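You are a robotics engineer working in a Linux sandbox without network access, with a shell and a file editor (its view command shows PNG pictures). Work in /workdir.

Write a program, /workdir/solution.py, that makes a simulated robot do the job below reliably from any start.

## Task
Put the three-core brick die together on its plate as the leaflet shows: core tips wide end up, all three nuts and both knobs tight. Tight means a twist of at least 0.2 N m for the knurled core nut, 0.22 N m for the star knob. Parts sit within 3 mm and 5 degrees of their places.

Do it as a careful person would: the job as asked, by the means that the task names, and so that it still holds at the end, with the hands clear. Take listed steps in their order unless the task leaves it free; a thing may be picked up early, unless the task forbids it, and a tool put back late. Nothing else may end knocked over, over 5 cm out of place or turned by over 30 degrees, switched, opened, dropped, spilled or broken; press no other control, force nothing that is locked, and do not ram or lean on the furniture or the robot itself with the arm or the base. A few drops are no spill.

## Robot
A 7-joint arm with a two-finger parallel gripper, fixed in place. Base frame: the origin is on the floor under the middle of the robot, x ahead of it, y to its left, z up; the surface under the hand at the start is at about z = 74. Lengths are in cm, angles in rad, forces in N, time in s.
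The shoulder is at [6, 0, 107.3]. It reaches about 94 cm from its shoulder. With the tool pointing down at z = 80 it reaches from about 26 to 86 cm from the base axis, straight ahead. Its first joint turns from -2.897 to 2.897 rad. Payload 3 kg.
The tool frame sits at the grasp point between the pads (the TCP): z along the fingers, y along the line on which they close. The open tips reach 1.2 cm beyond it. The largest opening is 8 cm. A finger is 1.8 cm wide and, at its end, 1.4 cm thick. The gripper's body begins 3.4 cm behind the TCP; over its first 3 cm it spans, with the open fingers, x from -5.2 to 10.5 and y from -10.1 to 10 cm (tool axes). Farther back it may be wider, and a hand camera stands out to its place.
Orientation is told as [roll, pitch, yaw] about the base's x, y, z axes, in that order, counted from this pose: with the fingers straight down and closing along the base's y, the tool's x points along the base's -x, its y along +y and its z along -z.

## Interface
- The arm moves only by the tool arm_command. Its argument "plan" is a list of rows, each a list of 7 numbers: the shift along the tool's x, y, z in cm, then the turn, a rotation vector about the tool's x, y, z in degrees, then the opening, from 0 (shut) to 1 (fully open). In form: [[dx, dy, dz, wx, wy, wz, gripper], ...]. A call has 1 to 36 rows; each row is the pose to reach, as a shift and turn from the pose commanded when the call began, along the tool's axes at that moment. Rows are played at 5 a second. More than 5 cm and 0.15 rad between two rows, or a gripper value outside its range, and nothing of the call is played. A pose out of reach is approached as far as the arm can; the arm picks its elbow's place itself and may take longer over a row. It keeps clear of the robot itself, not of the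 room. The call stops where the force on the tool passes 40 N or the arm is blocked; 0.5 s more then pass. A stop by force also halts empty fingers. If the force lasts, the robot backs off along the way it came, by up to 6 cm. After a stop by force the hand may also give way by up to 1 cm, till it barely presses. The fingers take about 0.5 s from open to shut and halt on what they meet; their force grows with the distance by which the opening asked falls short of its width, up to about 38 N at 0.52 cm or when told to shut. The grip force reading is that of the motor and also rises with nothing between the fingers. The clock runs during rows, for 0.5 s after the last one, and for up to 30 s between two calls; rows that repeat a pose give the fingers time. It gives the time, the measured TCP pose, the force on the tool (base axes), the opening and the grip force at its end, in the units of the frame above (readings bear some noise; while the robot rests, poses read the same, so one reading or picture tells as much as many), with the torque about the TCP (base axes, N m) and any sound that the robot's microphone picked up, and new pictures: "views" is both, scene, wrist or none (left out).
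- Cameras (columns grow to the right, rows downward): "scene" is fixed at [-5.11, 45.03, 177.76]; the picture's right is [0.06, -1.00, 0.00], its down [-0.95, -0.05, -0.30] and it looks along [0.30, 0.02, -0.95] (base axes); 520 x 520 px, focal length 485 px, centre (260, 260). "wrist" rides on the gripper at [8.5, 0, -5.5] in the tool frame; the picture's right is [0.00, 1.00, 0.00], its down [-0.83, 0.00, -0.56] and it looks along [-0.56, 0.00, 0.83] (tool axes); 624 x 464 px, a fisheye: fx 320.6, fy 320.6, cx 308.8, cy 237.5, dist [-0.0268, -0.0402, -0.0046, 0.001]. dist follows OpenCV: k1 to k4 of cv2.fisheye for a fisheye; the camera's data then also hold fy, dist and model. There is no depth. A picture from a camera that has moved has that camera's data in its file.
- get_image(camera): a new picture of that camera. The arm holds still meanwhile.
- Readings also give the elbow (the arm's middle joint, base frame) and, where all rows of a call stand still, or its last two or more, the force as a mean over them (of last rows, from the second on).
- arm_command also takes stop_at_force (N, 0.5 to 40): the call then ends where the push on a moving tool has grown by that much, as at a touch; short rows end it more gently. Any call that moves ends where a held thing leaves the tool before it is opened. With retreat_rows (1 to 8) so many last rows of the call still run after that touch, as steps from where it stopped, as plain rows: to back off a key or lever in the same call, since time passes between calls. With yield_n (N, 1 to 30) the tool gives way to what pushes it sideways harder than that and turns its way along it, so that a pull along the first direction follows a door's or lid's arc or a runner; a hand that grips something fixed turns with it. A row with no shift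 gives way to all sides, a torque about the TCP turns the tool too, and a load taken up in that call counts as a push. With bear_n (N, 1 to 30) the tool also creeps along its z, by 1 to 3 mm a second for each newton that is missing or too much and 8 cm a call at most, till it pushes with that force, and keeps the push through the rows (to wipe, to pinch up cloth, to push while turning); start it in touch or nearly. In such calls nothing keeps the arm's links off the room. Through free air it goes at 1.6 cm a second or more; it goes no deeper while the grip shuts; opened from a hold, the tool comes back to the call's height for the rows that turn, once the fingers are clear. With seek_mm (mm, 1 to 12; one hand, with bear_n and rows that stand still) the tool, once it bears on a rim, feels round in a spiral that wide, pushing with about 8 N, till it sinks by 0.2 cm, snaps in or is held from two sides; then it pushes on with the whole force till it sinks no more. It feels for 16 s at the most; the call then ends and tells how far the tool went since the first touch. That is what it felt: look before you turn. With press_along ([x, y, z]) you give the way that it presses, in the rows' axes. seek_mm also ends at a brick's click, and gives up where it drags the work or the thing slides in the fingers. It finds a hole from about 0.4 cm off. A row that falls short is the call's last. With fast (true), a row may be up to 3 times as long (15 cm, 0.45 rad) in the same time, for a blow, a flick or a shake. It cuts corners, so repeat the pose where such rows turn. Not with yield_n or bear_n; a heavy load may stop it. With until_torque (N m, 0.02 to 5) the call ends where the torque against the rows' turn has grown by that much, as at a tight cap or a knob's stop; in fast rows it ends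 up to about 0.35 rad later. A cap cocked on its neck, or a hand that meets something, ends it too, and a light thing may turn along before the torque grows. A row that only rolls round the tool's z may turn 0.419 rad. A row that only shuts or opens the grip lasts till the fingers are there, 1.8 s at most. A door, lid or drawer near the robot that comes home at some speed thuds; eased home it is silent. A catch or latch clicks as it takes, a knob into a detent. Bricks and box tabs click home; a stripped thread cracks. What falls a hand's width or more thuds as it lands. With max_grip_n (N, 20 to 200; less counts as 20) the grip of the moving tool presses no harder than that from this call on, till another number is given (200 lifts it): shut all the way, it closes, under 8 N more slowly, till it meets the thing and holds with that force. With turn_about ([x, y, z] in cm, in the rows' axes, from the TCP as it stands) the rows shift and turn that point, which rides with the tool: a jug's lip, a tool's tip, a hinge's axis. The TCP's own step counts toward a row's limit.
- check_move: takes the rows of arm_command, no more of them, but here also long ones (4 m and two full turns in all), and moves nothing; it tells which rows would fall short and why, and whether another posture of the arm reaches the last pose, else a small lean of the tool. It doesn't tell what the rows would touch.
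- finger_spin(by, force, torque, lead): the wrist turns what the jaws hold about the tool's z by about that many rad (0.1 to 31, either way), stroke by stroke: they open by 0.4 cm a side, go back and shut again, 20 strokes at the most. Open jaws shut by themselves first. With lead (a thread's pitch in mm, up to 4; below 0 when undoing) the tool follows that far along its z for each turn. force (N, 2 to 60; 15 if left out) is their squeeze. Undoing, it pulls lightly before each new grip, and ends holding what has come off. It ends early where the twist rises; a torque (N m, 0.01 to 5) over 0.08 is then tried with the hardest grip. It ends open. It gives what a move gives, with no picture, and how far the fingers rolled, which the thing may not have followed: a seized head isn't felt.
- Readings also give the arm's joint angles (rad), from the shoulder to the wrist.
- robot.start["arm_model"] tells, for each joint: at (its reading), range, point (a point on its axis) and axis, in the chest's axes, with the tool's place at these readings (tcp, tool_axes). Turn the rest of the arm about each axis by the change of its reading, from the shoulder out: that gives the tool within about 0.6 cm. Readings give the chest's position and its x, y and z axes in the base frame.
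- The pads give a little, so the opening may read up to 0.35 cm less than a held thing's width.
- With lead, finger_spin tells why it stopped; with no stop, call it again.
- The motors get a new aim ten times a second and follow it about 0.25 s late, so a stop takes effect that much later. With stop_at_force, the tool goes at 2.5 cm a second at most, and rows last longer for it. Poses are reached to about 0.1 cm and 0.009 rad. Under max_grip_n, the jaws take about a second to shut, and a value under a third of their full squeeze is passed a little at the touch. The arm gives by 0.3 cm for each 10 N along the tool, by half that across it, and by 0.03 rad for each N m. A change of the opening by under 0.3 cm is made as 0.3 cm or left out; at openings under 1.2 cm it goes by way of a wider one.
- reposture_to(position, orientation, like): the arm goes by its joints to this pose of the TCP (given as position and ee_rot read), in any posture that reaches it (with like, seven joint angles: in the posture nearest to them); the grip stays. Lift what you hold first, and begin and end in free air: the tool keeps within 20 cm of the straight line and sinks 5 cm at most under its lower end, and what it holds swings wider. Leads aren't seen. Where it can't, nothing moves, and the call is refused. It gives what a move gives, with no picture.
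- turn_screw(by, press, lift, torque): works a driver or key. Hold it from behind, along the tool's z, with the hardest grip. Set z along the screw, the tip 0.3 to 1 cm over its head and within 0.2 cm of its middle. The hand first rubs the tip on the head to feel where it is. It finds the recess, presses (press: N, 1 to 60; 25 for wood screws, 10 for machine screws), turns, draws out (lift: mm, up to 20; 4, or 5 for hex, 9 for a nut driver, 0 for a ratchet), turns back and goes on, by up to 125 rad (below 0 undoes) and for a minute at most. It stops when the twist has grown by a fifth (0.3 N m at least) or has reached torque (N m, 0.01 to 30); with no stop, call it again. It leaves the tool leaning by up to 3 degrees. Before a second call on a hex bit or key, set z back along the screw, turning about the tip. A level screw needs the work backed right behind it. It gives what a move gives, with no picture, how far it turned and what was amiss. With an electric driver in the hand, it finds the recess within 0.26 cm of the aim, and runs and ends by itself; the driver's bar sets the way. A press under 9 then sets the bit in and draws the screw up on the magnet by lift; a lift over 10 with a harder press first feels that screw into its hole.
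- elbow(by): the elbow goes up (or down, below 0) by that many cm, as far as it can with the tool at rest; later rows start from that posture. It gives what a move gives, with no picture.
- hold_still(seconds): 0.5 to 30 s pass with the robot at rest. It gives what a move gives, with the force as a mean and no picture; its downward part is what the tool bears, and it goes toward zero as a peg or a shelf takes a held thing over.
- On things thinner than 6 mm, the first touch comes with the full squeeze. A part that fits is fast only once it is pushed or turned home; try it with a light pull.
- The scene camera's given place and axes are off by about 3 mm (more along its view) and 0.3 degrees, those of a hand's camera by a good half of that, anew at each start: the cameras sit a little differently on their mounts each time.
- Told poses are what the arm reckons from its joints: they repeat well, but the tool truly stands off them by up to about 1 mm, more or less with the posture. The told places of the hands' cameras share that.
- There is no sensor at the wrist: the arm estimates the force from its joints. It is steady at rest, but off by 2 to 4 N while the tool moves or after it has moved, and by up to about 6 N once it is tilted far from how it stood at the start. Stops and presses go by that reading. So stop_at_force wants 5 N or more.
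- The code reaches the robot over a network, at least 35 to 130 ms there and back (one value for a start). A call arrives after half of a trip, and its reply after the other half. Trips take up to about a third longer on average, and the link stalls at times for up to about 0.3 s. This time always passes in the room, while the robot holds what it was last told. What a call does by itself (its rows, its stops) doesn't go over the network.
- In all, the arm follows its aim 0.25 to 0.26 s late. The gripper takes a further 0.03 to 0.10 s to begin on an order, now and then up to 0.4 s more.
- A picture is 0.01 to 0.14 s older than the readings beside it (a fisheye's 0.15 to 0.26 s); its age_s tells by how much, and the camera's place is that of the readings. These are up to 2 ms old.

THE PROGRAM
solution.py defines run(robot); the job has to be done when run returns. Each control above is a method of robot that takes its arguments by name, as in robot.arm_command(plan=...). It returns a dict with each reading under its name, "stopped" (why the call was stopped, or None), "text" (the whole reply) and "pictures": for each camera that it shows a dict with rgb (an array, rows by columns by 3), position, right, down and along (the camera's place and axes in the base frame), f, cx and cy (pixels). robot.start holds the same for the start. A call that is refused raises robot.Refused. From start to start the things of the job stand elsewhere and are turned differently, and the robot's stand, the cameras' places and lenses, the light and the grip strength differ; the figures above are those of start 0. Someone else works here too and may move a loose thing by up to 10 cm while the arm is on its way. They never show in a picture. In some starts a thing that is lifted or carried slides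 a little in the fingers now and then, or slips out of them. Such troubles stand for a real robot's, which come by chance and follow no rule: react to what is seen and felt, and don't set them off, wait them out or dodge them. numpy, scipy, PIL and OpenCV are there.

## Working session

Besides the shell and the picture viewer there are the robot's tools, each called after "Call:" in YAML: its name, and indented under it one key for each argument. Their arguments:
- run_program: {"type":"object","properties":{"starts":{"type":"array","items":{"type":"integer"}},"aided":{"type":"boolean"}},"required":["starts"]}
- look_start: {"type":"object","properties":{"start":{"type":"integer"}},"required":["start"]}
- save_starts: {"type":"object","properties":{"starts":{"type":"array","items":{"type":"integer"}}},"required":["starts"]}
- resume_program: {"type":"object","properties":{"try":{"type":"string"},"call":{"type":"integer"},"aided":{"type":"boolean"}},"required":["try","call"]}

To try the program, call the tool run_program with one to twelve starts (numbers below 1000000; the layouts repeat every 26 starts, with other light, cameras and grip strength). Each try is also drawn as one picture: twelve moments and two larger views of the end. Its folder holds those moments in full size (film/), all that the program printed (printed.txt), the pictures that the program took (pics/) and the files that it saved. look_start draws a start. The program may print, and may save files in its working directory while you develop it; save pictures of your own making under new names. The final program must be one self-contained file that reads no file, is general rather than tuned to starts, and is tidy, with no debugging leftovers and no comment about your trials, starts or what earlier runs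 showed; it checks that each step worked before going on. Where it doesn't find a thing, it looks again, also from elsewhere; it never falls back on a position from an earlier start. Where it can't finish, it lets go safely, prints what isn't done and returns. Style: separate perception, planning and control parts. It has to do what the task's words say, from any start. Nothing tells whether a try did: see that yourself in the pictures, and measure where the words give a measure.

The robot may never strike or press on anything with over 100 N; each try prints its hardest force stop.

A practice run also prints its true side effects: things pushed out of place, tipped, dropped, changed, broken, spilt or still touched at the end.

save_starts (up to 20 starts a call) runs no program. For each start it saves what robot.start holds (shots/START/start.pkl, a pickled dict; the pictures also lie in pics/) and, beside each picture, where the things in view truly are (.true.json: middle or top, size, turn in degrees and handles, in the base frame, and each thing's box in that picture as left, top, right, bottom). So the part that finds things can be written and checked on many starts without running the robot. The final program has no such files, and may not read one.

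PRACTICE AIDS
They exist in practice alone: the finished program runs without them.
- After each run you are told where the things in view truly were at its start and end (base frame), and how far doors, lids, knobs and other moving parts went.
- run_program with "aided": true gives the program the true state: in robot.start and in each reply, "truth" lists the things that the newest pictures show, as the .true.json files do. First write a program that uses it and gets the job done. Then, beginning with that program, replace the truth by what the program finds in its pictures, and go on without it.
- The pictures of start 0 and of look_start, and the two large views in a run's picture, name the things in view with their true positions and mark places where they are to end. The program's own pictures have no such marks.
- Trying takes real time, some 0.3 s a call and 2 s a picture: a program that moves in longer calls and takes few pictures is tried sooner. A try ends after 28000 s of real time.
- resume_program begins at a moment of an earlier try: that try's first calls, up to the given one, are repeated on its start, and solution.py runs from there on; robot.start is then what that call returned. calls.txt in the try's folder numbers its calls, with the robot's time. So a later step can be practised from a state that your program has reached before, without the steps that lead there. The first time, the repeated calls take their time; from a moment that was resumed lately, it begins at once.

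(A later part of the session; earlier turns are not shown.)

```bash
cd /workdir; cat src/40_bench* src/45_plan*
```

```text
# =============================================================================
# Planning: the leaflet's steps and what stands on the bench
# =============================================================================

THREAD_START = 0.8


@dataclass(eq=False)
class Seat:
    """A part's place on the plate.

    On its way down the part passes guides that reach guide above the seat, and keeps
    aside by dodge until it is past the post. It comes to a stop thread above the
    seat, and is screwed home from there.
    """
    kind: Kind
    pose: np.ndarray
    guide: float
    thread: float = 0.0
    dodge: tuple = (0.0, 0.0, 0.0)


def leaflet_steps():
    z = PLATE_HEIGHT - NOTCH_DEPTH
    rod_top, stud_top = z + ROD_TOP, PLATE_HEIGHT + STUD_HEIGHT
    seats = [Seat(BRIDGE, flat_pose(0, 0, z), NOTCH_DEPTH)]
    z += BRIDGE.size[2]
    for kind, thread in ((SLEEVE, 0), (TIP, 0), (NUT, THREAD_START)):
        seats += [Seat(kind, flat_pose(x, 0, z), rod_top - z, thread) for x in (-CORE_PITCH, 0, CORE_PITCH)]
        z += kind.size[2]
    z, sides = PLATE_HEIGHT, (-1, 1)
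    seats += [Seat(SHORT_LINER, flat_pose(s * LINER_X, t * WALL_Y, z), STUD_HEIGHT, dodge=(0.2 * s, 0, 0))
              for t in sides for s in sides]
    seats += [Seat(LONG_LINER, flat_pose(s * WALL_X, 0, z, math.pi / 2), CORNER_PIN_HEIGHT) for s in sides]
    z += LONG_LINER.size[2]
    seats += [Seat(CLAMP, flat_pose(0, t * WALL_Y, z), stud_top - z) for t in sides]
    z += CLAMP.size[2]
    seats += [Seat(KNOB, flat_pose(0, t * WALL_Y, z), stud_top - z, THREAD_START) for t in sides]
    return seats


class Bench:
    """The plate with the seats that are filled, the leaflet, and the loose parts last seen.

    Parts of the kinds in fallen may lie in any of their rests; failures holds the
    tool poses that did not work out in the present step.
    """

    def __init__(self, plate, leaflet):
        self.plate, self.leaflet = plate, leaflet
        self.open_seats, self.filled_seats = leaflet_steps(), []
        self.loose, self.fallen, self.failures = [], set(), []
        self.table = apply(plate.pose, PLATE.corners)[:, :2]

    def fill(self, seat):
        self.open_seats.remove(seat)
        self.filled_seats.append(seat)
        self.failures = []

    def lodge(self, part):
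        """Takes note of a loose part on the die, in place of whatever else was made of it."""
        part.lodged = True
        self.loose = [part] + [thing for thing in self.loose
                               if thing.kind is not part.kind or distance(thing.place, part.place) > 2]

    def assembly(self):
        """The plate and all that is mounted on it, as one shape."""
        shape = Shape()
        shape.add_shape(PLATE.shape, np.eye(4))
        for seat in self.filled_seats:
            shape.add_shape(seat.kind.shape, seat.pose)
        return shape

    def fixtures(self):
        return [(self.assembly(), self.plate.pose), self.leaflet.model]

    def models(self, without=None):
        return self.fixtures() + [thing.model for thing in self.loose if thing is not without]

    def wanted(self, kind):
        return sum(seat.kind is kind for seat in self.open_seats)

    def of_kind(self, kind):
        return [thing for thing in self.loose if thing.kind is kind]

    def candidates(self):
        """The loose parts for the next seat; one that is on its guides already rules out all others."""
        seat = self.open_seats[0]
        things, place = self.of_kind(seat.kind), apply(self.plate.pose, seat.pose[:3, 3])
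        return [thing for thing in things if distance(thing.place, place) < 0.6] or things

    def sure_of(self, kind):
        return sum(thing.score > SURE_SCORE for thing in self.of_kind(kind))

    def nearest(self, kind, place, within):
        near = [thing for thing in self.of_kind(kind) if distance(thing.place, place) < within]
        return min(near, key=lambda thing: distance(thing.place, place), default=None)

    def tallest_loose(self):
        """The height that a part may have which has been moved without being seen."""
        return max([seat.kind.size[2] for seat in self.open_seats], default=0)

    def failures_like(self, tool):
        return sum(np.abs(tool - failure)[:2].max() < 0.4 for failure in self.failures)

    def is_mounted(self, thing):
        return any(np.linalg.norm(thing.place - apply(self.plate.pose @ seat.pose, seat.kind.middle)) < 0.8
                   for seat in self.filled_seats if seat.kind is thing.kind)

    def over_plate(self, place, margin=0.0):
        return (np.abs(apply(inverse(self.plate.pose), place)) < np.divide(PLATE.size, 2) + margin)[:2].all()

    def on_open_table(self, thing):
        """Whether a thing is outside the plate and well inside the table's edge."""
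        ends = apply(thing.footing, [(side * thing.rest.size[0] / 2, 0, 0) for side in (-1, 1)])
        inside = min(cv2.pointPolygonTest(self.table, (float(x), float(y)), True) for x, y, _ in ends)
        return inside > (6 if thing.kind.round else 2) and not overlap(thing, self.plate)

    def update(self, view, centre, radius):
        """Replaces what was known about the parts around centre by what the view shows."""
        fixtures = self.fixtures() + [thing.model for thing in self.loose if thing.lodged]
        found = detect(view, list(filter(self.wanted, PARTS)), centre, radius, fixtures, self.loose, self.fallen)
        unseen = [old for old in self.loose if old.lodged or distance(old.place, centre) > radius - 1
                  or share_seen(view, old, self.models(without=old)) < 0.5]
        found = [new for new in found if new.score > 0.65 and share_seen(view, new, fixtures) > 0.5
                 or not any(overlap(new, old) for old in unseen)]
        self.loose = found + [old for old in unseen if not any(overlap(new, old) for new in found)]
        self.table = cv2.convexHull(np.array([*self.table, *table_outline(view)], np.float32))[:, 0]


# =============================================================================
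# Planning: reach, clearance, grips and routes
# =============================================================================

SHOULDER = np.array([6.0, 0.0, 107.3])
SHORTEST_SPAN, LONGEST_SPAN = 21.9, 71.9
WRIST_LENGTH, WRIST_OFFSET = 20.7, 8.8
FOOT_RADIUS, NEAREST_REACH = 16.5, 31.0
HAND_ENDS = np.array([(10.6, 0, -4.7), (10.6, 0, -9), (0, 10.1, -3.4), (0, -10.1, -3.4)])
WRIST_RANGE = (-1.75, 3.3)
FULL_OPENING = 8.0
HEADROOM = 1.2
LOOK_HEIGHT = 7.0
ROW_TURN = 0.13
PUSH_GAP = 0.5


def bearing(place):
    return azimuth(place - SHOULDER)


def wrist_turn(tool):
    """The hand's yaw counted from the arm's own direction."""
    middle = sum(WRIST_RANGE) / 2
    return middle + wrap(hand_angles(tool)[0] - bearing(tool[:3, 3]) - middle)


def arm_span(tool):
    """The distance from the shoulder to the wrist."""
    axis = tool[:3, 2]
    inward = SHOULDER - (tool[:3, 3] - WRIST_LENGTH * axis)
    return np.linalg.norm(inward - WRIST_OFFSET * unit(inward - (inward @ axis) * axis))


def too_near(tool):
    """Whether the elbow cannot fold far enough for this pose, or the hand would meet the arm's foot."""
    nearest = min(distance(end, SHOULDER) for end in apply(tool, HAND_ENDS))
    return arm_span(tool) < SHORTEST_SPAN or nearest < FOOT_RADIUS


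def not_too_near(tool):
    while too_near(tool):
        tool = shifted(tool, 0.2 * heading(bearing(tool[:3, 3])))
    return tool


def spare_reach(tool):
    """By how much the arm could still stretch at this pose; negative where it is out of reach."""
    place, axis = tool[:3, 3], tool[:3, 2]
    radius, outward = distance(place, SHOULDER), axis @ heading(bearing(place))
    if not WRIST_RANGE[0] < wrist_turn(tool) < WRIST_RANGE[1] or outward > radius / 110:
        return -1.0
    return -1.0 if too_near(raised(tool, 1.5)) else LONGEST_SPAN - arm_span(tool)


def within_reach(place, farthest):
    """The nearest place that is neither too close to the arm's foot nor beyond farthest."""
    radius = np.clip(distance(place, SHOULDER), NEAREST_REACH, farthest)
    return np.r_[(SHOULDER + radius * heading(bearing(place)))[:2], place[2]]


class Relief:
    """The height of whatever stands on the table, each thing grown sideways by a margin."""
    CELL, HALF = 0.2, 110.0

    def __init__(self, models, margin, floor=TABLE_Z):
        side = int(2 * self.HALF / self.CELL)
        self.heights = np.full((side, side), floor, np.float32)
        hulls = [apply(place, hull) for shape, place in models for hull in shape.hulls]
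        for hull in sorted(hulls, key=lambda hull: hull[:, 2].max()):
            cv2.fillConvexPoly(self.heights, cv2.convexHull(self.cells(hull)), max(floor, hull[:, 2].max()))
        disc = cv2.getStructuringElement(cv2.MORPH_ELLIPSE, (2 * round(margin / self.CELL) + 1,) * 2)
        self.heights = cv2.dilate(self.heights, disc)

    def cells(self, points):
        cells = np.round((points[:, :2] + self.HALF) / self.CELL)
        return cells.clip(0, len(self.heights) - 1).astype(np.int32)

    def clearance(self, points):
        columns, rows = self.cells(points).T
        return float((points[:, 2] - self.heights[rows, columns]).min())


HAND_BODY = np.vstack([block_surface(low, high, step) for low, high, step in (
    ((-1.9, -10.1, -5.4), (1.9, 10.1, -3.4), 0.7), ((-3.0, -10.4, -11), (3.0, 10.4, -5.4), 1.5),
    ((-5.3, -1.9, -9), (0, 1.9, -4.5), 0.7), ((0, -2, -9), (7.5, 2, -5.3), 0.7),
    ((7.5, -2, -9), (10.6, 2, -4.7), 0.7), ((-6, -6, -26), (6, 6, -11), 3.0))])


@lru_cache(maxsize=32)
def hand_points(opening):
    return np.vstack([HAND_BODY] + [block_surface(*block, 0.5) for block in finger_blocks(opening)])


LEANS = np.arange(-80, 126) / 100
UPS_IN_TOOL = np.c_[np.sin(LEANS), 0 * LEANS, -np.cos(LEANS)]
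HAND_DEPTHS = -(hand_points(0) @ UPS_IN_TOOL.T).min(axis=0)


@dataclass
class Landing:
    """How to put a held part down: the hand's lean and height, and the regrips to get it upright."""
    lean: float
    height: float
    regrips: int
    cost: float


@dataclass
class Grip:
    """A way to take a part, which then has to be put down and taken again regrips times."""
    thing: Thing
    tool: np.ndarray
    opening: float
    width: float
    regrips: int
    cost: float


@dataclass
class Push:
    """A way to bring a part to the pose outcome with the finger tips, which go from tool to end."""
    thing: Thing
    tool: np.ndarray
    opening: float
    end: np.ndarray
    outcome: np.ndarray


def settle_in_jaws(kind, in_hand):
    """How a part lies once the jaws have shut on it: square to the pads and midway between them."""
    across = np.abs(in_hand[1, :3]).argmax()
    if across < 2 and (kind.round or kind is BRIDGE):
        axis, keep = in_hand[:3, 2], (1, 0, 1)
    else:
        axis, keep = in_hand[:3, across], (0, 1, 0)
    normal = np.cross(axis, unit(axis * keep))
    settled = pose(rotation=turn(unit(normal) * math.asin(np.linalg.norm(normal)))) @ in_hand
    return shifted(settled, -apply(settled, kind.middle) * (0, 1, 0))


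def plan_landing(kind, in_hand):
    """The lean of the hand that leaves a held part on the table as near to upright as may be."""
    depths = -(apply(in_hand, kind.corners) @ UPS_IN_TOOL.T).min(axis=0)
    drops = (HAND_DEPTHS + 0.15 - depths).clip(0)
    tilts = kind.angles_to_rests(UPS_IN_TOOL @ in_hand[:3, :3])
    unsafe = (tilts > [rest.settle for rest in kind.rests]) | (drops > 0.35)[:, None]
    regrips = [rest.regrips for rest in kind.rests] + 4 * unsafe
    costs = 8 * tilts + (np.abs(LEANS) + 5 * drops)[:, None]
    i, j = np.unravel_index((costs + 20 * regrips).argmin(), costs.shape)
    return Landing(LEANS[i], depths[i] + drops[i], regrips[i, j], costs[i, j])


def jaw_lines(thing):
    """How the jaws can span a part: their direction, its width there, and the heights in it to grip at."""
    kind, rest, axes = thing.kind, thing.rest, thing.pose[:3, :3].T
    heights = (kind.grip_z,) if rest is kind.upright else kind.turn_z
    if kind is BRIDGE:
        return [(axes[0], ROD_WIDTH, heights)]
    if kind.round and not rest.lying:
        return [(heading(bearing(thing.place) + k * math.pi / 12), kind.size[0], heights) for k in range(12)]
    sideways = unit(np.cross(axes[2], (0, 0, 1))) if kind.round else axes[1]
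    lines = [(sideways, kind.size[1], heights), (axes[2], kind.size[2], (kind.middle[2],))]
    return [line for line in lines if abs(line[0][2]) < (0.3 if kind.round else 0.72)]


def grip_poses(thing):
    """Tool poses that would grip the part: with its width, their awkwardness, and if it can be mounted so."""
    kind, upright, level = thing.kind, thing.rest is thing.kind.upright, thing.pose[2, 2] > 0.999
    leans = (0, 0.15, -0.15, 0.3, -0.3, 0.45, 0.6) if upright else np.arange(-5, 13) / 10
    slides = (0,) if kind.round or kind is BRIDGE else (0, 2.5, -2.5, 4.5, -4.5)
    rolls = (0, 0.2, -0.2, 0.35, -0.35, 0.45, -0.45) if upright and kind in (SHORT_LINER, LONG_LINER) else (0,)
    for across, width, heights in jaw_lines(thing):
        for side, z, lean, roll, slide in product((-1, 1), heights, leans, rolls, slides):
            yaw = azimuth(across) + side * math.pi / 2
            tool = hand_pose(apply(thing.pose, (slide, 0, z)), yaw, lean, roll)
            direct = level and not lean and not roll and abs(slide) <= (0 if kind is CLAMP else 2.5)
            yield tool, width, 3 * abs(lean) + 8 * abs(roll) + 0.5 * abs(slide), direct


def window_poses(thing, plate_yaw):
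    """Like grip_poses, but askew and off-centre: just good enough to lift a small part out of the plate."""
    corners = apply(thing.pose, thing.kind.corners)
    for skew in (0, 0.15, -0.15, 0.3, -0.3):
        along, across = heading(plate_yaw + skew), heading(plate_yaw + skew + math.pi / 2)
        spread = (corners - thing.place) @ along
        middle = thing.place + along * (spread.min() + spread.max()) / 2 + (0, 0, 0.2 * (not thing.rest.lying))
        for side, lean, roll, aside, rise in product((-1, 1), np.arange(-4, 6) / 10, (0, 0.2, -0.2),
                                                     (0, 0.35, -0.35, 0.7, -0.7), (0.4, 0.7, 1.0)):
            tool = hand_pose(middle + aside * across + (0, 0, rise), azimuth(side * across), lean, roll)
            yield tool, np.ptp(spread), 3 * abs(lean) + 8 * abs(roll) + 4 * abs(aside) + 4 * rise, False


def shallow_poses(thing):
    """Like grip_poses, but with the finger tips only and at every slant: for a bar that is hemmed in."""
    for across, width, _ in jaw_lines(thing):
        for side, depth, lean, roll, slide in product((-1, 1), (0.3, -0.3), np.arange(-3, 4) * 0.15,
                                                      np.arange(-4, 5) / 10, (0, 1.2, -1.2, 2.5, -2.5, 4, -4)):
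            place = thing.place + slide * thing.pose[:3, 0] + (0, 0, thing.rest.size[2] / 2 - depth)
            tool = hand_pose(place, azimuth(across) + side * math.pi / 2, lean, roll)
            yield tool, width, 3 * abs(lean) + 8 * abs(roll) + 0.7 * abs(slide) - 2 * depth, False


def plan_grips(bench, thing, hand_yaw, without=None, last_resort=False):
    """The grips on a part that the arm can reach and that touch nothing else, best first."""
    kind, others = thing.kind, bench.models(without=without or thing)
    snug, roomy = (Relief(others, margin, floor=0) for margin in (0.25, 0.9))
    itself = Relief([thing.model], 0.25, floor=0)
    highest_lift = 0.45 if thing.rest is kind.upright else 0.9
    poses = list(grip_poses(thing))
    if kind.round and overlap(thing, bench.plate):
        poses += window_poses(thing, yaw_of(bench.plate.pose))
    if kind in (SHORT_LINER, LONG_LINER) and last_resort:
        poses += shallow_poses(thing)
    grips = []
    for tool, width, cost, direct in poses:
        lowest = apply(tool, hand_points(width + 2.2))[:, 2].min() - 0.2 * abs(tool[2, 0])
        lift = max(0.0, TABLE_Z + 0.2 - lowest)
        tool = raised(tool, lift)
        spare = spare_reach(tool)
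        if spare < 0.3 or lift > highest_lift or itself.clearance(apply(tool, HAND_BODY)) < 0.3:
            continue
        gap = next((gap for gap in (2.2, 1.0) if snug.clearance(apply(tool, hand_points(width + gap))) > 0.15), 0)
        if not gap:
            continue
        landing = None if direct else plan_landing(kind, settle_in_jaws(kind, inverse(tool) @ thing.pose))
        regrips = 0 if direct else 1 + landing.regrips
        sight = np.linspace(thing.place, apply(raised(tool, LOOK_HEIGHT), CAMERA_MOUNT[:3, 3]), 40)
        cost += 0 if direct else 6 * regrips - 3 + landing.cost + lift + 8 * (regrips > thing.rest.regrips)
        cost += 1.0 * (roomy.clearance(apply(tool, hand_points(width + gap))) < 0.6) + 0.5 * (gap < 2)
        cost += 1.5 * (snug.clearance(sight) < 0) + max(0, 1.5 - spare) + 3 * bench.failures_like(tool)
        cost += 0.15 * abs(wrist_turn(tool)) + 0.4 * abs(wrap(hand_angles(tool)[0] - hand_yaw))
        if regrips <= thing.rest.regrips + 1:
            grips.append(Grip(thing, tool, width + gap, width, regrips, cost))
    return sorted(grips, key=lambda grip: grip.cost)


def best_grip(bench, thing, hand_yaw):
    grips = plan_grips(bench, thing, hand_yaw) or plan_grips(bench, thing, hand_yaw, last_resort=True)
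    return grips[0] if grips else None


def is_handy(bench, thing, without=None, spare_regrips=0):
    """Whether a part can be gripped where it lies, with no regrip just to get it somewhere else."""
    return any(grip.regrips <= thing.rest.regrips + spare_regrips for grip in plan_grips(bench, thing, 0, without))


def push_starts(thing, way, heights):
    """Tool poses a little behind a part, with their openings, from which to push it along way."""
    kind, size = thing.kind, thing.rest.size
    broadside = not kind.round and abs(way @ thing.footing[:3, 1]) > 0.5
    opening = 6.0 if broadside else 0.4 * size[0] * kind.round
    swings = np.radians((0, 180) if opening else (0, 180, 90, -90, 60, -60, 120, -120))
    for swing, height, lean in product(swings, heights, (0, 0.2, -0.2, 0.35)):
        ahead, aside = abs(math.cos(swing)), abs(math.sin(swing))
        behind = (size[1] if broadside else max(size[:2])) / 2 + PUSH_GAP + 0.9 * ahead + 1.45 * aside
        place = thing.footing[:3, 3] - behind * way + (0, 0, height + 0.8 * abs(lean))
        if lean * ahead < 0.25:
            yield hand_pose(place, azimuth(way) + swing, lean), opening


def find_push(bench, relief, thing, stroke, heights, outcome):
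    """A push by this stroke that the arm can make without touching anything else, or None."""
    shifts = np.linspace(0, 1, 2 + int(2 * np.linalg.norm(stroke)))[:, None] * stroke
    for start, opening in push_starts(thing, heading(azimuth(stroke)), heights):
        hand = apply(start, hand_points(opening))
        if all(relief.clearance(hand + shift) > 0.3 and spare_reach(shifted(start, shift)) > 0.3
               for shift in shifts) and not bench.failures_like(start):
            return Push(thing, start, opening, shifted(start, stroke), outcome)
    return None


def plan_sliding(bench, thing, spare_regrips):
    """The shortest push that brings a cramped part to where it is handy."""
    kind, part = thing.kind, apply(thing.pose, part_points(thing.kind))
    for_hand, for_part = (Relief(bench.models(without=thing), margin, floor=0) for margin in (0.25, 0))
    sides = 12 if kind.round else 4
    for length, side in product((3, 6, 10, 14), range(sides)):
        way = heading(yaw_of(thing.footing) + 2 * math.pi * side / sides)
        pushed = Thing(kind, shifted(thing.pose, length * way))
        free = all(for_part.clearance(part + step * way) > -0.1 for step in range(1, length + 1))
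        heights = (1.4, 3.2) if thing.rest.size[2] > 2.5 and side % 2 == 0 else (1.4,)
        if free and bench.on_open_table(pushed):
            push = find_push(bench, for_hand, thing, (length + PUSH_GAP) * way, heights, pushed.pose)
            if push and is_handy(bench, pushed, thing, spare_regrips):
                return push
    return None


def plan_toppling(bench, thing):
    """A rising push on the top of a bar that stands on edge, which lays it flat; to a free side if it can."""
    kind, relief = thing.kind, Relief(bench.models(without=thing), 0.25, floor=0)
    ways = [side * thing.footing[:3, 1] for side in (-1, 1)]
    flat = [shifted(thing.footing, sum(kind.size[1:]) / 2 * way) for way in ways]
    pushes = [find_push(bench, relief, thing, 2 * way + (0, 0, 1), (kind.size[1] + 0.4,), outcome)
              for way, outcome in zip(ways, flat)]
    return max(filter(None, pushes), key=lambda push: relief.clearance(apply(push.outcome, part_points(kind))),
               default=None)


def is_urgent(bench, thing):
    """Whether a part is on the die, or beside it where others of its kind would shut it in."""
    return thing.score > 0.65 and bench.over_plate(thing.place, (2, 10, 0) if thing.kind is SHORT_LINER else 0)


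def plan_handling(bench, things, hand_yaw):
    """The best grip on any of these parts, or a push where that serves better; None if there is neither."""
    on_edge = [thing for thing in things if thing.kind is CLAMP and thing.rest.lying]
    for push in filter(None, (plan_toppling(bench, thing) for thing in on_edge)):
        return push

    def cost(grip):
        thing = grip.thing
        doubt = 8 * max(0, 0.7 - thing.score) + 8 * (thing.score < DOUBTFUL_SCORE)
        return grip.cost + doubt - 20 * is_urgent(bench, thing) + 0.02 * distance(thing.place, SHOULDER)

    grip = min(filter(None, (best_grip(bench, thing, hand_yaw) for thing in things)), key=cost, default=None)
    if grip is None or grip.regrips and grip.thing.kind is CLAMP:
        for spare_regrips in (0,) if grip else (0, 1):
            pushes = list(filter(None, (plan_sliding(bench, thing, spare_regrips) for thing in things)))
            if pushes:
                return min(pushes, key=lambda push: distance(push.tool[:3, 3], push.end[:3, 3]))
    return grip


def plan_putting_down(bench, kind, in_hand, tool):
    """The nearest tool pose that leaves a held part handy on a free place, and the part as it will lie."""
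    landing = plan_landing(kind, in_hand)
    relief = Relief(bench.models(), 1.4)
    hand, part = hand_points(kind.size[1] + 2), apply(in_hand, part_points(kind))
    turns = [wrist_turn(tool) if abs(landing.lean) < 0.3 else 0, 1.5, 0, -1.2, 2.8]
    steps = np.arange(-80, 81, 2.0)
    for step in sorted(product(steps, steps), key=lambda step: math.hypot(*step)):
        place = np.r_[tool[:2, 3] + step, TABLE_Z + landing.height]
        if not NEAREST_REACH + 1 < distance(place, SHOULDER) < 77:
            continue
        for turn_of_wrist in turns:
            put = hand_pose(place, bearing(place) + turn_of_wrist, landing.lean)
            if relief.clearance(apply(put, part)) < -0.05 or relief.clearance(apply(put, hand)) < 0:
                continue
            tilted = Thing(kind, put @ in_hand)
            thing = Thing(kind, tilted.footing @ tilted.rest.pose, 1.0)
            if spare_reach(put) > 1.5 and not bench.failures_like(put) and bench.on_open_table(thing) \
                    and is_handy(bench, thing):
                return put, thing
    return None


def plan_mounting(bench, seat, in_hand, hand_yaw):
    """The seat's pose on the plate, turned so that the hand holds the part there with ease."""
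    spins = np.arange(24) * math.pi / 12 if seat.kind.round else (0, math.pi)
    away = yaw_of(bench.plate.pose) + math.pi / 2

    def cost(place):
        tool = bench.plate.pose @ place @ inverse(in_hand)
        yaw = hand_angles(tool)[0]
        return 10 * (spare_reach(tool) < 0) + abs(wrap(yaw - away)) + 0.3 * abs(wrap(yaw - hand_yaw))

    return min((seat.pose @ flat_pose(0, 0, 0, spin) for spin in spins), key=cost)


def turned_like(home, kind, held):
    """A part's pose on its seat, turned as near to the held part's as its symmetry allows."""
    yaw = yaw_of(inverse(home) @ held)
    return home @ flat_pose(0, 0, 0, yaw if kind.round else yaw - wrap(yaw, math.pi))


def way_in(seat, plate, home, in_hand):
    """Tool poses from above a seat's guides down to a little past where the part stops."""
    offsets = [np.add(seat.dodge, (0, 0, seat.guide + 0.4)), (0, 0, seat.thread - (0.25 if seat.thread else 0.1))]
    if any(seat.dodge):
        offsets[1:1] = [np.add(seat.dodge, (0, 0, POST_HEIGHT - 0.3)), (0, 0, DOWEL_HEIGHT + 0.3)]
    return [shifted(home, plate[:3, :3] @ offset) @ inverse(in_hand) for offset in offsets]


def plan_route(start, start_turn, goal, body, relief, step):
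    """Tool poses that go up, across as low as the relief allows for the body's points, and down."""
    first, last = hand_angles(start), hand_angles(goal)
    first[0] = bearing(start[:3, 3]) + start_turn
    last[0] = bearing(goal[:3, 3]) + wrist_turn(goal)
    span, swing = np.linalg.norm(goal[:3, 3] - start[:3, 3]), np.linalg.norm(last - first)
    count = math.ceil(1.4 * max(span / step, swing / ROW_TURN, 0.5))
    shares = (1 - np.cos(np.linspace(0, math.pi, count + 1))) / 2
    poses = []
    for share in shares:
        place = start[:3, 3] + share * (goal[:3, 3] - start[:3, 3])
        place = within_reach(place, math.inf) if 0 < share < 1 else place
        poses.append(hand_pose(place, *(first + share * (last - first))))
    level = np.array([p[2, 3] for p in poses])
    needed = level + [HEADROOM - relief.clearance(apply(p, body)) for p in poses]
    needed = (needed - (span + 10 * swing) * np.abs(shares[:, None] - shares)).max(axis=1)
    needed = np.minimum(np.maximum.accumulate(needed), np.maximum.accumulate(needed[::-1])[::-1])
    poses = [raised(p, lift) for p, lift in zip(poses, (needed - level).clip(0))]
    return [poses[0], *poses, poses[-1], goal]
```

```bash
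cd /workdir; cat src/50_arm* src/60_job*
```

```text
# =============================================================================
# Control: the arm
# =============================================================================

AIM_SLACK = np.array([0.06, 0.06, 0.06, 0.005, 0.005, 0.005])
ROWS_PER_CALL = 36
THREAD_PITCH_MM = 1.25
SEATED_TORQUE, FULL_TORQUE = 0.3, 0.45


class Setback(Exception):
    """A step went wrong in a way that a fresh look and another try may mend."""


class Slipped(Setback):
    """The part is no longer between the fingers."""


class Askew(Setback):
    """The part has to be put down and gripped afresh."""


class Stuck(Exception):
    """The job cannot go on."""


class Arm:
    """Moves the tool to poses in the base frame, and notices when a held part is lost."""

    def __init__(self, robot):
        self.robot = robot
        self.opening = FULL_OPENING
        self.held_width = None
        self.mount_error = np.zeros(6)
        self.read(robot.start)

    def read(self, reply, aim=None):
        """Takes in a reply; the commanded pose is taken to be aim, as far as the reading allows."""
        rotation = Rotation.from_euler("xyz", reply["ee_rot"]).as_matrix()
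        self.tool = pose(reply["position"], rotation @ TOOL_DOWN)
        self.width = reply["gripper_width"]
        self.last_joint = reply["joint angles"][-1]
        self.aim = self.tool
        if aim is not None and not reply["stopped"]:
            gap = to_twist(inverse(self.tool) @ aim)
            self.aim = self.tool @ from_twist(gap.clip(-AIM_SLACK, AIM_SLACK))
        self.reply = reply  #dev
        if reply["stopped"] and 'torque' not in reply["stopped"]: note('      stopped:', reply["stopped"][11:75], reply['position'], reply['ft_force'], self.width)  #dev
        if self.held_width and self.width < 0.5 * self.held_width:
            self.held_width = None
            raise Slipped("the part slipped out of the fingers")
        return reply

    @property
    def yaw(self):
        return hand_angles(self.tool)[0]

    @property
    def wrist_turn(self):
        return wrap(wrist_turn(self.tool) + self.last_joint) - self.last_joint

    def play(self, poses, **options):
        twists = [to_twist(inverse(self.aim) @ p) for p in poses]
        share = self.opening / FULL_OPENING
        plan = [[*t[:3].tolist(), *np.degrees(t[3:]).tolist(), float(share)] for t in twists]
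        try:
            return self.read(self.robot.arm_command(plan=plan, **options), poses[-1])
        except self.robot.Refused as refusal:
            raise Setback(f"a move was refused ({refusal})") from refusal

    def move(self, poses, step, **options):
        """Goes through the poses in straight lines; tells whether nothing stopped the arm."""
        rows, last = [], self.aim
        for goal in poses:
            twist = to_twist(inverse(last) @ goal)
            size = max(np.linalg.norm(twist[:3]) / step, np.linalg.norm(twist[3:]) / 0.145)
            count = max(1, math.ceil(size))
            rows += [not_too_near(last @ from_twist(twist * (k + 1) / count)) for k in range(count)]
            last = goal
        while rows:
            turns = [np.linalg.norm(to_twist(inverse(self.aim) @ row)[3:]) for row in rows[:ROWS_PER_CALL]]
            count = next((k for k, angle in enumerate(turns) if angle > 2.9), len(turns))
            if self.play(rows[:count], **options)["stopped"]:
                self.play([self.aim] * 2)
                return False
            if self.miss(rows[count - 1]) > 1.5:
                return False
            rows = rows[count:]
        return True

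    def miss(self, goal):
        """How far the tool is from a pose, a turn counting by its sweep at 10 cm."""
        gap = to_twist(inverse(self.tool) @ goal)
        return max(np.linalg.norm(gap[:3]), 10 * np.linalg.norm(gap[3:]))

    def rise(self, height):
        return self.move([raised(self.aim, min(height, 1.0)), raised(self.aim, height)], 2.0)

    def open(self, opening):
        self.held_width = None
        self.opening = min(opening, FULL_OPENING)
        self.play([self.aim] * 2)

    def shut(self):
        self.opening = 0.0
        self.play([self.aim] * 3)
        self.held_width = self.width

    def feel_in(self):
        """Presses the held part on and feels round until it sinks."""
        self.play([self.aim] * 3, bear_n=12, seek_mm=4)
        self.aim = self.tool

    def screw(self):
        """Screws on what is between the jaws for a while, and ends open; tells whether it has met its stop."""
        self.held_width = None
        reply = self.read(self.robot.finger_spin(by=31, force=40, torque=SEATED_TORQUE, lead=THREAD_PITCH_MM))
        self.opening = min(self.width, FULL_OPENING)
        note('      spin', reply['time'], reply['fingers rolled'], reply['strokes'], reply['position'], reply['ee_rot'], self.width, reply['stopped'])  #dev
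        return "rose to the torque" in (reply["stopped"] or "")

    def twist(self, torque):
        """One slow stroke with the hardest grip, and back with open jaws; tells whether it met the torque."""
        opening = self.opening
        self.shut()
        start = self.aim
        reply = self.play([start @ flat_pose(0, 0, 0, 0.05 * k) for k in range(1, 25)], until_torque=torque)
        note('      twist', torque, '%.2f' % wrap(hand_angles(start)[0] - self.yaw), reply['gripper_force'], bool(reply['stopped']))  #dev
        self.open(opening)
        self.move([start], 0.5)
        return "torque" in (reply["stopped"] or "")

    def look(self):
        reply = self.play([self.aim] * 2, views="wrist")
        view = View(reply["pictures"]["wrist"], self.width, self.mount_error)
        keep(view, self)  #dev
        return view


# =============================================================================
# Control: the job
# =============================================================================

SURVEY_Z = 105.0
SURVEY_SPOTS = ((-26, -9), (26, -9), (0, -9), (30, 8), (-30, 8), (0, 8), (46, -6), (-46, -6))
SURVEY_YAWS = (0.0, 1.6, -1.2)
HOME_GAP = 0.16
TRIES = 8


class Job:
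    """Finds the parts and mounts them one by one, checking each before the next."""

    def __init__(self, robot):
        self.robot = robot
        self.arm = Arm(robot)
        self.bench = None
        self.held = None
        self.in_hand = None

    # Getting about and looking round

    def travel(self, goal):
        """Takes the hand, and what it holds, to a pose over whatever stands in the way."""
        arm, bench, goal = self.arm, self.bench, not_too_near(goal)
        body, step = hand_points(max(arm.opening, arm.width)), 3.0
        if self.held:
            body, step = np.vstack([body, apply(self.in_hand, part_points(self.held))]), 1.2
        if bench:
            relief = Relief(bench.models(), 1.5, TABLE_Z + bench.tallest_loose() - 0.6)
        else:
            relief = Relief([], 0, SURVEY_Z - 3)
        unhindered = arm.move(plan_route(arm.aim, arm.wrist_turn, goal, body, relief, step), 1.3 * step)
        if not unhindered or arm.miss(goal) > 0.3 and not (arm.move([goal], step) and arm.miss(goal) < 0.4):
            if bench:
                bench.failures.append(goal)
            raise Setback("the arm did not get to its goal")

    def look_from(self, place, yaw, lean=0.0):
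        """A view from near a place; from wherever the arm has got to, if it falls short."""
        try:
            self.travel(hand_pose(within_reach(place, 72), yaw, lean))
        except Slipped:
            raise
        except Setback as setback:
            print(setback)
        return self.arm.look()

    def find_plate(self, guesses):
        """Looks for the plate at each guess, and then to both sides of the last."""
        sides = [SHOULDER + 55 * heading(bearing(guesses[-1]) + side) for side in (0.5, -0.5, 1, -1)]
        for guess in guesses + sides:
            away = bearing(guess)
            view = self.look_from(np.r_[(guess - 6 * heading(away))[:2], SURVEY_Z], away, 0.25)
            for plate in detect(view, [PLATE], guess, 25):
                note('plate', plate.score, plate.place)  #dev
                behind = plate.pose[:3, 1] @ heading(bearing(plate.place)) > 0
                return Thing(PLATE, plate.footing @ flat_pose(0, 0, 0, 0 if behind else math.pi))
        raise Stuck("the plate was not found")

    def survey(self):
        """Finds the plate and the leaflet, calibrates the wrist camera, and finds the parts."""
        scene = View(self.robot.start["pictures"]["scene"])
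        middle = scene.on_level(scene.centre, TABLE_Z)
        plate = self.find_plate([thing.place for thing in detect(scene, [PLATE], middle, 35)] + [middle])
        away = yaw_of(plate.pose) + math.pi / 2
        view = self.look_from(apply(plate.pose, (0, 3, SURVEY_Z - TABLE_Z)), away, 0.2)
        leaflet = detect_leaflet(view, plate) or Thing(LEAFLET, plate.pose @ flat_pose(0, 18, 0))
        self.bench = Bench(plate, leaflet)
        yaws = away + np.array([-1.3, -0.4, 0.6, 1.6])
        views = [self.look_from(plate.place + 3 * heading(yaw) + (0, 0, 16), yaw) for yaw in yaws]
        self.arm.mount_error, plate.pose = calibrate_mount(views, PLATE.shape, plate.pose)
        note('leaflet', tw(inverse(plate.pose) @ leaflet.pose), 'mount', self.arm.mount_error, 'plate', repr(to_twist(plate.pose).round(4).tolist()).replace(',', ''))  #dev
        self.search(SURVEY_SPOTS, 0.0, lambda: all(self.bench.sure_of(k) >= self.bench.wanted(k) for k in PARTS))

    def search(self, spots, yaw, done):
        """Looks over the table from above one spot after another, until done."""
        bench = self.bench
        yaw += yaw_of(bench.plate.pose) + math.pi / 2
        for spot in spots:
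            if done():
                return
            above = apply(bench.plate.pose, (*spot, 26))
            bench.update(self.look_from(above, yaw, 0.2), above + 5 * heading(yaw), 27)
            note('  survey', spot, [len(bench.of_kind(k)) for k in PARTS])  #dev

    def search_for(self, kind, round_number):
        """Looks for a missing part, which may have fallen over, from the nearest spots first."""
        bench = self.bench
        here = apply(inverse(bench.plate.pose), self.arm.tool[:3, 3])
        if round_number:
            bench.fallen.add(kind)
        spots = [tuple(here[:2])] + sorted(SURVEY_SPOTS, key=lambda spot: distance(spot, here))
        self.search(spots, SURVEY_YAWS[round_number % len(SURVEY_YAWS)], lambda: bench.sure_of(kind))

    def fit_plate(self, view, seat):
        """The plate as this view shows it, most true to the seat; follows it if it has been moved."""
        bench = self.bench
        shape, frame = bench.assembly(), bench.plate.pose @ seat.pose
        freedom = np.array([0.15, 0.15, 0.08, 0.002, 0.002, 0.004])
        fit = fit_pose([view], shape, bench.plate.pose, freedom, (), (5, 3, 2, 2), frame)
        note('      plate %.2f' % fit.support, fit.count, tw(inverse(frame) @ fit.pose @ seat.pose))  #dev
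        if fit.support > 0.45:
            return fit.pose
        wide = fit_pose([view], shape, bench.plate.pose, freedom * (5, 5, 1, 1, 1, 8), (), (20, 12, 8, 5, 3, 2), frame)
        if wide.support > max(0.5, fit.support + 0.15):
            bench.plate = Thing(PLATE, wide.pose)
            return wide.pose
        if fit.support > 0.3:
            return fit.pose
        bench.plate = self.find_plate([bench.plate.place])
        raise Setback("the plate is not where it was")

    # Taking a part and putting it down

    def choose(self, kind):
        """The best grip or push for a part of this kind; looks for one if none is known."""
        bench = self.bench
        for round_number in range(len(SURVEY_YAWS) + 1):
            self.search_for(kind, round_number)
            plan = plan_handling(bench, bench.candidates(), self.arm.yaw)
            if plan and bench.failures_like(plan.tool) <= round_number:
                return plan
            for thing in bench.of_kind(kind):
                thing.score = min(thing.score, SURE_SCORE)
        raise Stuck(f"no {kind.name} was found that can be gripped")

    def approach(self, kind):
        """Goes to look at a loose part from close by; gives the grip or push for it, and the view."""
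        arm, bench, confirmed = self.arm, self.bench, None
        for _ in range(TRIES):
            plan = self.choose(kind)
            note('  ', type(plan).__name__, plan.thing.place, 'rest', kind.rests.index(plan.thing.rest), 'r %.0f' % distance(plan.thing.place, SHOULDER), 'turn %.2f' % wrist_turn(plan.tool), hand_angles(plan.tool)[1:], 'open', plan.opening, 'regrips', getattr(plan, 'regrips', 0), 'cost %.1f' % getattr(plan, 'cost', 0))  #dev
            seen_before = plan.thing is confirmed
            arm.opening = plan.opening
            self.travel(raised(plan.tool, LOOK_HEIGHT))
            view = arm.look()
            bench.update(view, plan.thing.place, 13)
            confirmed = bench.nearest(kind, plan.thing.place, 1.5)
            note('      seen', confirmed and (round(float(confirmed.score), 2), kind.rests.index(confirmed.rest), confirmed.place - plan.thing.place))  #dev
            if confirmed is None or confirmed.score < DOUBTFUL_SCORE and not seen_before:
                bench.failures.append(plan.tool)
                continue
            plan = plan_handling(bench, [confirmed], arm.yaw)
            if plan and arm.miss(raised(plan.tool, LOOK_HEIGHT)) < 5:
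                return plan, view
            if plan and seen_before:
                self.travel(raised(plan.tool, LOOK_HEIGHT))
                return plan, view
        raise Setback(f"the {kind.name} was not where it had been seen")

    def lower_fingers(self, plan):
        arm = self.arm
        arm.opening = plan.opening
        arm.move([raised(plan.tool, 5)] * 2, 1.5)
        if not arm.move([plan.tool], 0.5, stop_at_force=12) or arm.miss(plan.tool) > 0.5:
            raise Setback(f"the fingers did not get down to the {plan.thing.kind.name}")

    def push(self, push):
        arm = self.arm
        self.lower_fingers(push)
        arm.move([push.end], 0.3, stop_at_force=20)
        push.thing.pose = shifted(push.outcome, (arm.tool - push.end)[:3, 3] * (1, 1, 0))
        arm.move([shifted(arm.aim, -0.4 * heading(azimuth((push.end - push.tool)[:3, 3])))], 0.5)
        arm.rise(LOOK_HEIGHT)

    def take(self, grip, view):
        arm, bench, thing = self.arm, self.bench, grip.thing
        kind = thing.kind
        self.lower_fingers(grip)
        bench.loose.remove(thing)
        close, others = arm.look(), bench.models()
        freedom = np.array([0.3, 0.3, 0.1, 0, 0, 0.03 * bool(thing.rest.period)])
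        fit = fit_pose([view, close], kind.shape, thing.pose, freedom, others, (4, 3, 2, 2), thing.footing)
        still = fit_pose([close], kind.shape, fit.pose, freedom / 10, others, (2,), thing.footing)
        note('      at part %.2f %.2f' % (fit.support, still.support), tw(inverse(thing.pose) @ fit.pose))  #dev
        if still.support < 0.3:
            raise Setback(f"the {kind.name} is not between the fingers")
        arm.shut()
        note('      width', arm.width, grip.width)  #dev
        narrowest = min(grip.width, *kind.size) if grip.regrips else grip.width
        if not narrowest - 0.45 < arm.width < grip.width + 0.3:
            arm.open(grip.opening)
            raise Setback(f"the fingers did not shut on the {kind.name}")
        self.held, self.in_hand = kind, settle_in_jaws(kind, inverse(close.tool) @ fit.pose)

    def let_go(self):
        self.held = None
        self.arm.open(self.arm.width + 1.4)

    def look_at_held(self):
        """Finds how the part sits in the jaws; gives the view, and whether the part was made out."""
        view = self.arm.look()
        fit = fit_in_hand(view, self.held, self.in_hand)
        self.in_hand = inverse(view.tool) @ fit.pose
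        view.hand.append((self.held.shape, fit.pose))
        return view, fit.support > 0.3

    def put_aside(self):
        """Sets the held part down on a free place within easy reach, as upright as the hand can."""
        arm, bench, kind, hover = self.arm, self.bench, self.held, None
        for _ in range(4):
            plan = plan_putting_down(bench, kind, self.in_hand, arm.tool)
            if plan is None:
                raise Stuck(f"there is no free place for the {kind.name}")
            put, thing = plan
            note('   aside', thing.place, 'rest', kind.rests.index(thing.rest), 'turn %.2f' % wrist_turn(put), hand_angles(put)[1:], plan_landing(kind, self.in_hand))  #dev
            arrived, hover = hover is not None and arm.miss(raised(put, 3)) < 3, raised(put, 3)
            if arrived:
                break
            self.travel(hover)
            bench.update(self.look_at_held()[0], thing.place, 12)
        arm.move([raised(put, 1.5)] * 2, 0.5)
        arm.move([raised(put, -0.1)], 0.3, stop_at_force=10)
        note('      put %.2f' % (arm.tool - put)[2, 3])  #dev
        self.let_go()
        bench.loose.append(thing)
        if thing.rest is not kind.upright:
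            bench.fallen.add(kind)
        arm.rise(LOOK_HEIGHT)

    def fetch(self, kind):
        """Gets a part of this kind into a grip for mounting, by way of better places if need be."""
        for _ in range(TRIES):
            plan, view = self.approach(kind)
            self.bench.failures.append(plan.tool)
            if isinstance(plan, Push):
                self.push(plan)
                continue
            self.take(plan, view)
            self.bench.failures.pop()
            dev_hook(self, plan)  #dev
            if not plan.regrips:
                return
            self.put_aside()
        raise Setback(f"the {kind.name} could not be gripped upright")

    # Mounting

    def offset(self, home):
        """Where the held part is, counted from the pose home."""
        return (inverse(home) @ self.arm.tool @ self.in_hand)[:3, 3]

    def aim_at(self, seat):
        """Looks at the held part and the plate; gives the plate's pose and the part's on its seat."""
        view, made_out = self.look_at_held()
        pitch = math.acos(min(1.0, -self.in_hand[2, 2]))
        if not made_out or pitch > (0.05 if seat.thread else 0.1):
            raise Askew(f"the {seat.kind.name} sits askew in the fingers")
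        plate = self.fit_plate(view, seat)
        return plate, turned_like(plate @ seat.pose, seat.kind, view.tool @ self.in_hand)

    def press_home(self, seat, plate, home):
        """Lowers the held part over its guides, feeling for them where it is held up."""
        arm, poses = self.arm, way_in(seat, plate, home, self.in_hand)
        arm.move([poses[0]] * 2, 0.5)
        arm.move(poses[1:], 0.3, stop_at_force=14)
        gaps = [math.inf, self.offset(home)[2] - seat.thread]
        note('      down %.2f' % gaps[-1], arm.reply['ft_force'], self.offset(home))  #dev
        while HOME_GAP < gaps[-1] < gaps[-2] - 0.1:
            arm.feel_in()
            gaps.append(self.offset(home)[2] - seat.thread)
            note('      felt %.2f' % gaps[-1], arm.reply['ft_force'], self.offset(home))  #dev
        return gaps[-1] <= HOME_GAP

    def insert(self, seat):
        """Brings the held part down on its seat, or on to its thread; gives the seat's pose."""
        arm, bench = self.arm, self.bench
        for tries_left in (3, 2, 1, 0):
            offset = self.offset(bench.plate.pose @ seat.pose)
            if math.hypot(*offset[:2]) < 0.8 and offset[2] < seat.guide + 0.3:
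                _, home = self.aim_at(seat)
                if self.offset(home)[2] - seat.thread <= HOME_GAP and math.hypot(*self.offset(home)[:2]) < 0.3:
                    return home
                arm.move([raised(arm.aim, seat.guide + HEADROOM - offset[2])], 0.5)
            if tries_left:
                home = bench.plate.pose @ plan_mounting(bench, seat, self.in_hand, arm.yaw)
                self.travel(raised(way_in(seat, bench.plate.pose, home, self.in_hand)[0], HEADROOM - 0.4))
                plate, home = self.aim_at(seat)
                if self.press_home(seat, plate, home):
                    return home
        raise Askew(f"the {seat.kind.name} did not go on to its seat")

    def tighten(self, kind, home):
        """Screws the part home; tells whether it has twice been felt to take a torque."""
        arm = self.arm
        for _ in range(5):
            stopped = arm.screw()
            if arm.width < 0.8 * kind.size[0]:
                raise Slipped("the part is no longer between the fingers")
            self.held = None
            grip = hand_pose(apply(home, (0, 0, kind.grip_z + 0.3)), bearing(home[:3, 3]))
            arm.move([grip] * 2, 0.5, stop_at_force=12)
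            if (stopped or arm.twist(SEATED_TORQUE)) and (arm.twist(FULL_TORQUE) or arm.twist(SEATED_TORQUE)):
                arm.twist(FULL_TORQUE)
                return True
        return False

    def find_on_seat(self, seat):
        """The part that is on a seat or its guides, and whether it is down; looks from two sides."""
        arm, bench, kind = self.arm, self.bench, seat.kind
        above = apply(bench.plate.pose @ seat.pose, (0, 0, kind.grip_z + LOOK_HEIGHT))
        yaw, caught = yaw_of(bench.plate.pose) + math.pi / 2, None
        for swing in (None, 0.7, -0.7):
            if swing or distance(arm.tool[:3, 3], above) > 4:
                self.travel(hand_pose(above, yaw + (swing or 0)))
            view = arm.look()
            plate = self.fit_plate(view, seat)
            fit = fit_on_seat(view, kind, plate @ seat.pose, seat.guide, [(bench.assembly(), plate)])
            off = to_twist(inverse(plate @ seat.pose) @ fit.pose)
            note('      sits %.2f' % fit.support, fit.count, tw(from_twist(off)))  #dev
            if fit.support > 0.5 and np.abs(off[:3]).max() < 0.2:
                return Thing(kind, fit.pose, 1.0), True
            if fit.support > 0.6:
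                caught = Thing(kind, fit.pose, 1.0)
        return caught, False

    def look_for_lost(self, seat):
        """Looks for a part that has left the fingers: on the table around, on its seat, and on the die."""
        arm, bench, place = self.arm, self.bench, self.arm.tool[:3, 3]
        note('   slipped at', arm.reply['time'], place, 'plate frame', apply(inverse(bench.plate.pose), place))  #dev
        carried, self.held, part = arm.tool @ self.in_hand, None, None
        bench.fallen.add(seat.kind)
        arm.rise(max(2.0, TABLE_Z + 16 - place[2]))
        arm.open(FULL_OPENING)
        yaw = bearing(place)
        view = self.look_from(np.r_[(place + 3 * heading(yaw))[:2], TABLE_Z + 18], yaw)
        bench.update(view, place, 20)
        if distance(place, apply(bench.plate.pose, seat.pose[:3, 3])) < 5:
            part, _ = self.find_on_seat(seat)
        if part is None and bench.over_plate(place, 2):
            below = flat_pose(*carried[:2, 3], TABLE_Z, yaw_of(carried))
            part = fit_on_die(view, seat.kind, below, bench.fixtures())
        if part and not bench.is_mounted(part):
            bench.lodge(part)

    def try_to_mount(self, seat, setback):
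        """One try at a step, after mending what the last setback left behind."""
        arm, bench, kind = self.arm, self.bench, seat.kind
        if isinstance(setback, Slipped):
            self.look_for_lost(seat)
        elif isinstance(setback, Askew):
            self.put_aside()
        elif setback and not self.held:
            arm.rise(LOOK_HEIGHT)
            bench.update(arm.look(), arm.tool[:3, 3], 13)
        if not self.held:
            self.fetch(kind)
        home = self.insert(seat)
        if seat.thread:
            fast = self.tighten(kind, home)
        else:
            fast = True
            self.let_go()
        arm.rise(LOOK_HEIGHT)
        part, down = self.find_on_seat(seat)
        if part is None:
            raise Slipped("the part is not on its seat")
        if not (down and fast):
            bench.lodge(part)
            raise Setback(f"the {kind.name} is not {'tight' if down else 'down on its seat'}")

    def mount(self, seat):
        last_setback = None
        for _ in range(TRIES):
            try:
                self.try_to_mount(seat, last_setback)
                return self.bench.fill(seat)
            except Setback as setback:
                print(f"Trying again at the {seat.kind.name}: {setback}.")
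                note('SETBACK', setback)  #dev
                last_setback = setback
        raise Stuck(f"the {seat.kind.name} could not be mounted")

    def work(self):
        self.survey()
        dev_skip(self)  #dev
        for seat in list(self.bench.open_seats):
            note(seat.kind.name, seat.pose[:2, 3], 't', self.arm.reply['time'])  #dev
            self.mount(seat)

    def withdraw(self):
        """Sets down whatever is still in the hand, and takes the hand clear."""
        if self.held and self.arm.held_width:
            with suppress(Setback, Stuck):
                self.put_aside()
        with suppress(Setback):
            self.arm.rise(8)


def run(robot):
    job = Job(robot)
    try:
        job.work()
        print("The die is assembled, with its nuts and knobs tight.")
    except (Stuck, Setback, robot.Refused) as trouble:
        seats = job.bench.open_seats if job.bench else leaflet_steps()
        print(f"Stopped: {trouble}. Not mounted: {', '.join(seat.kind.name for seat in seats)}.")
    job.withdraw()
```

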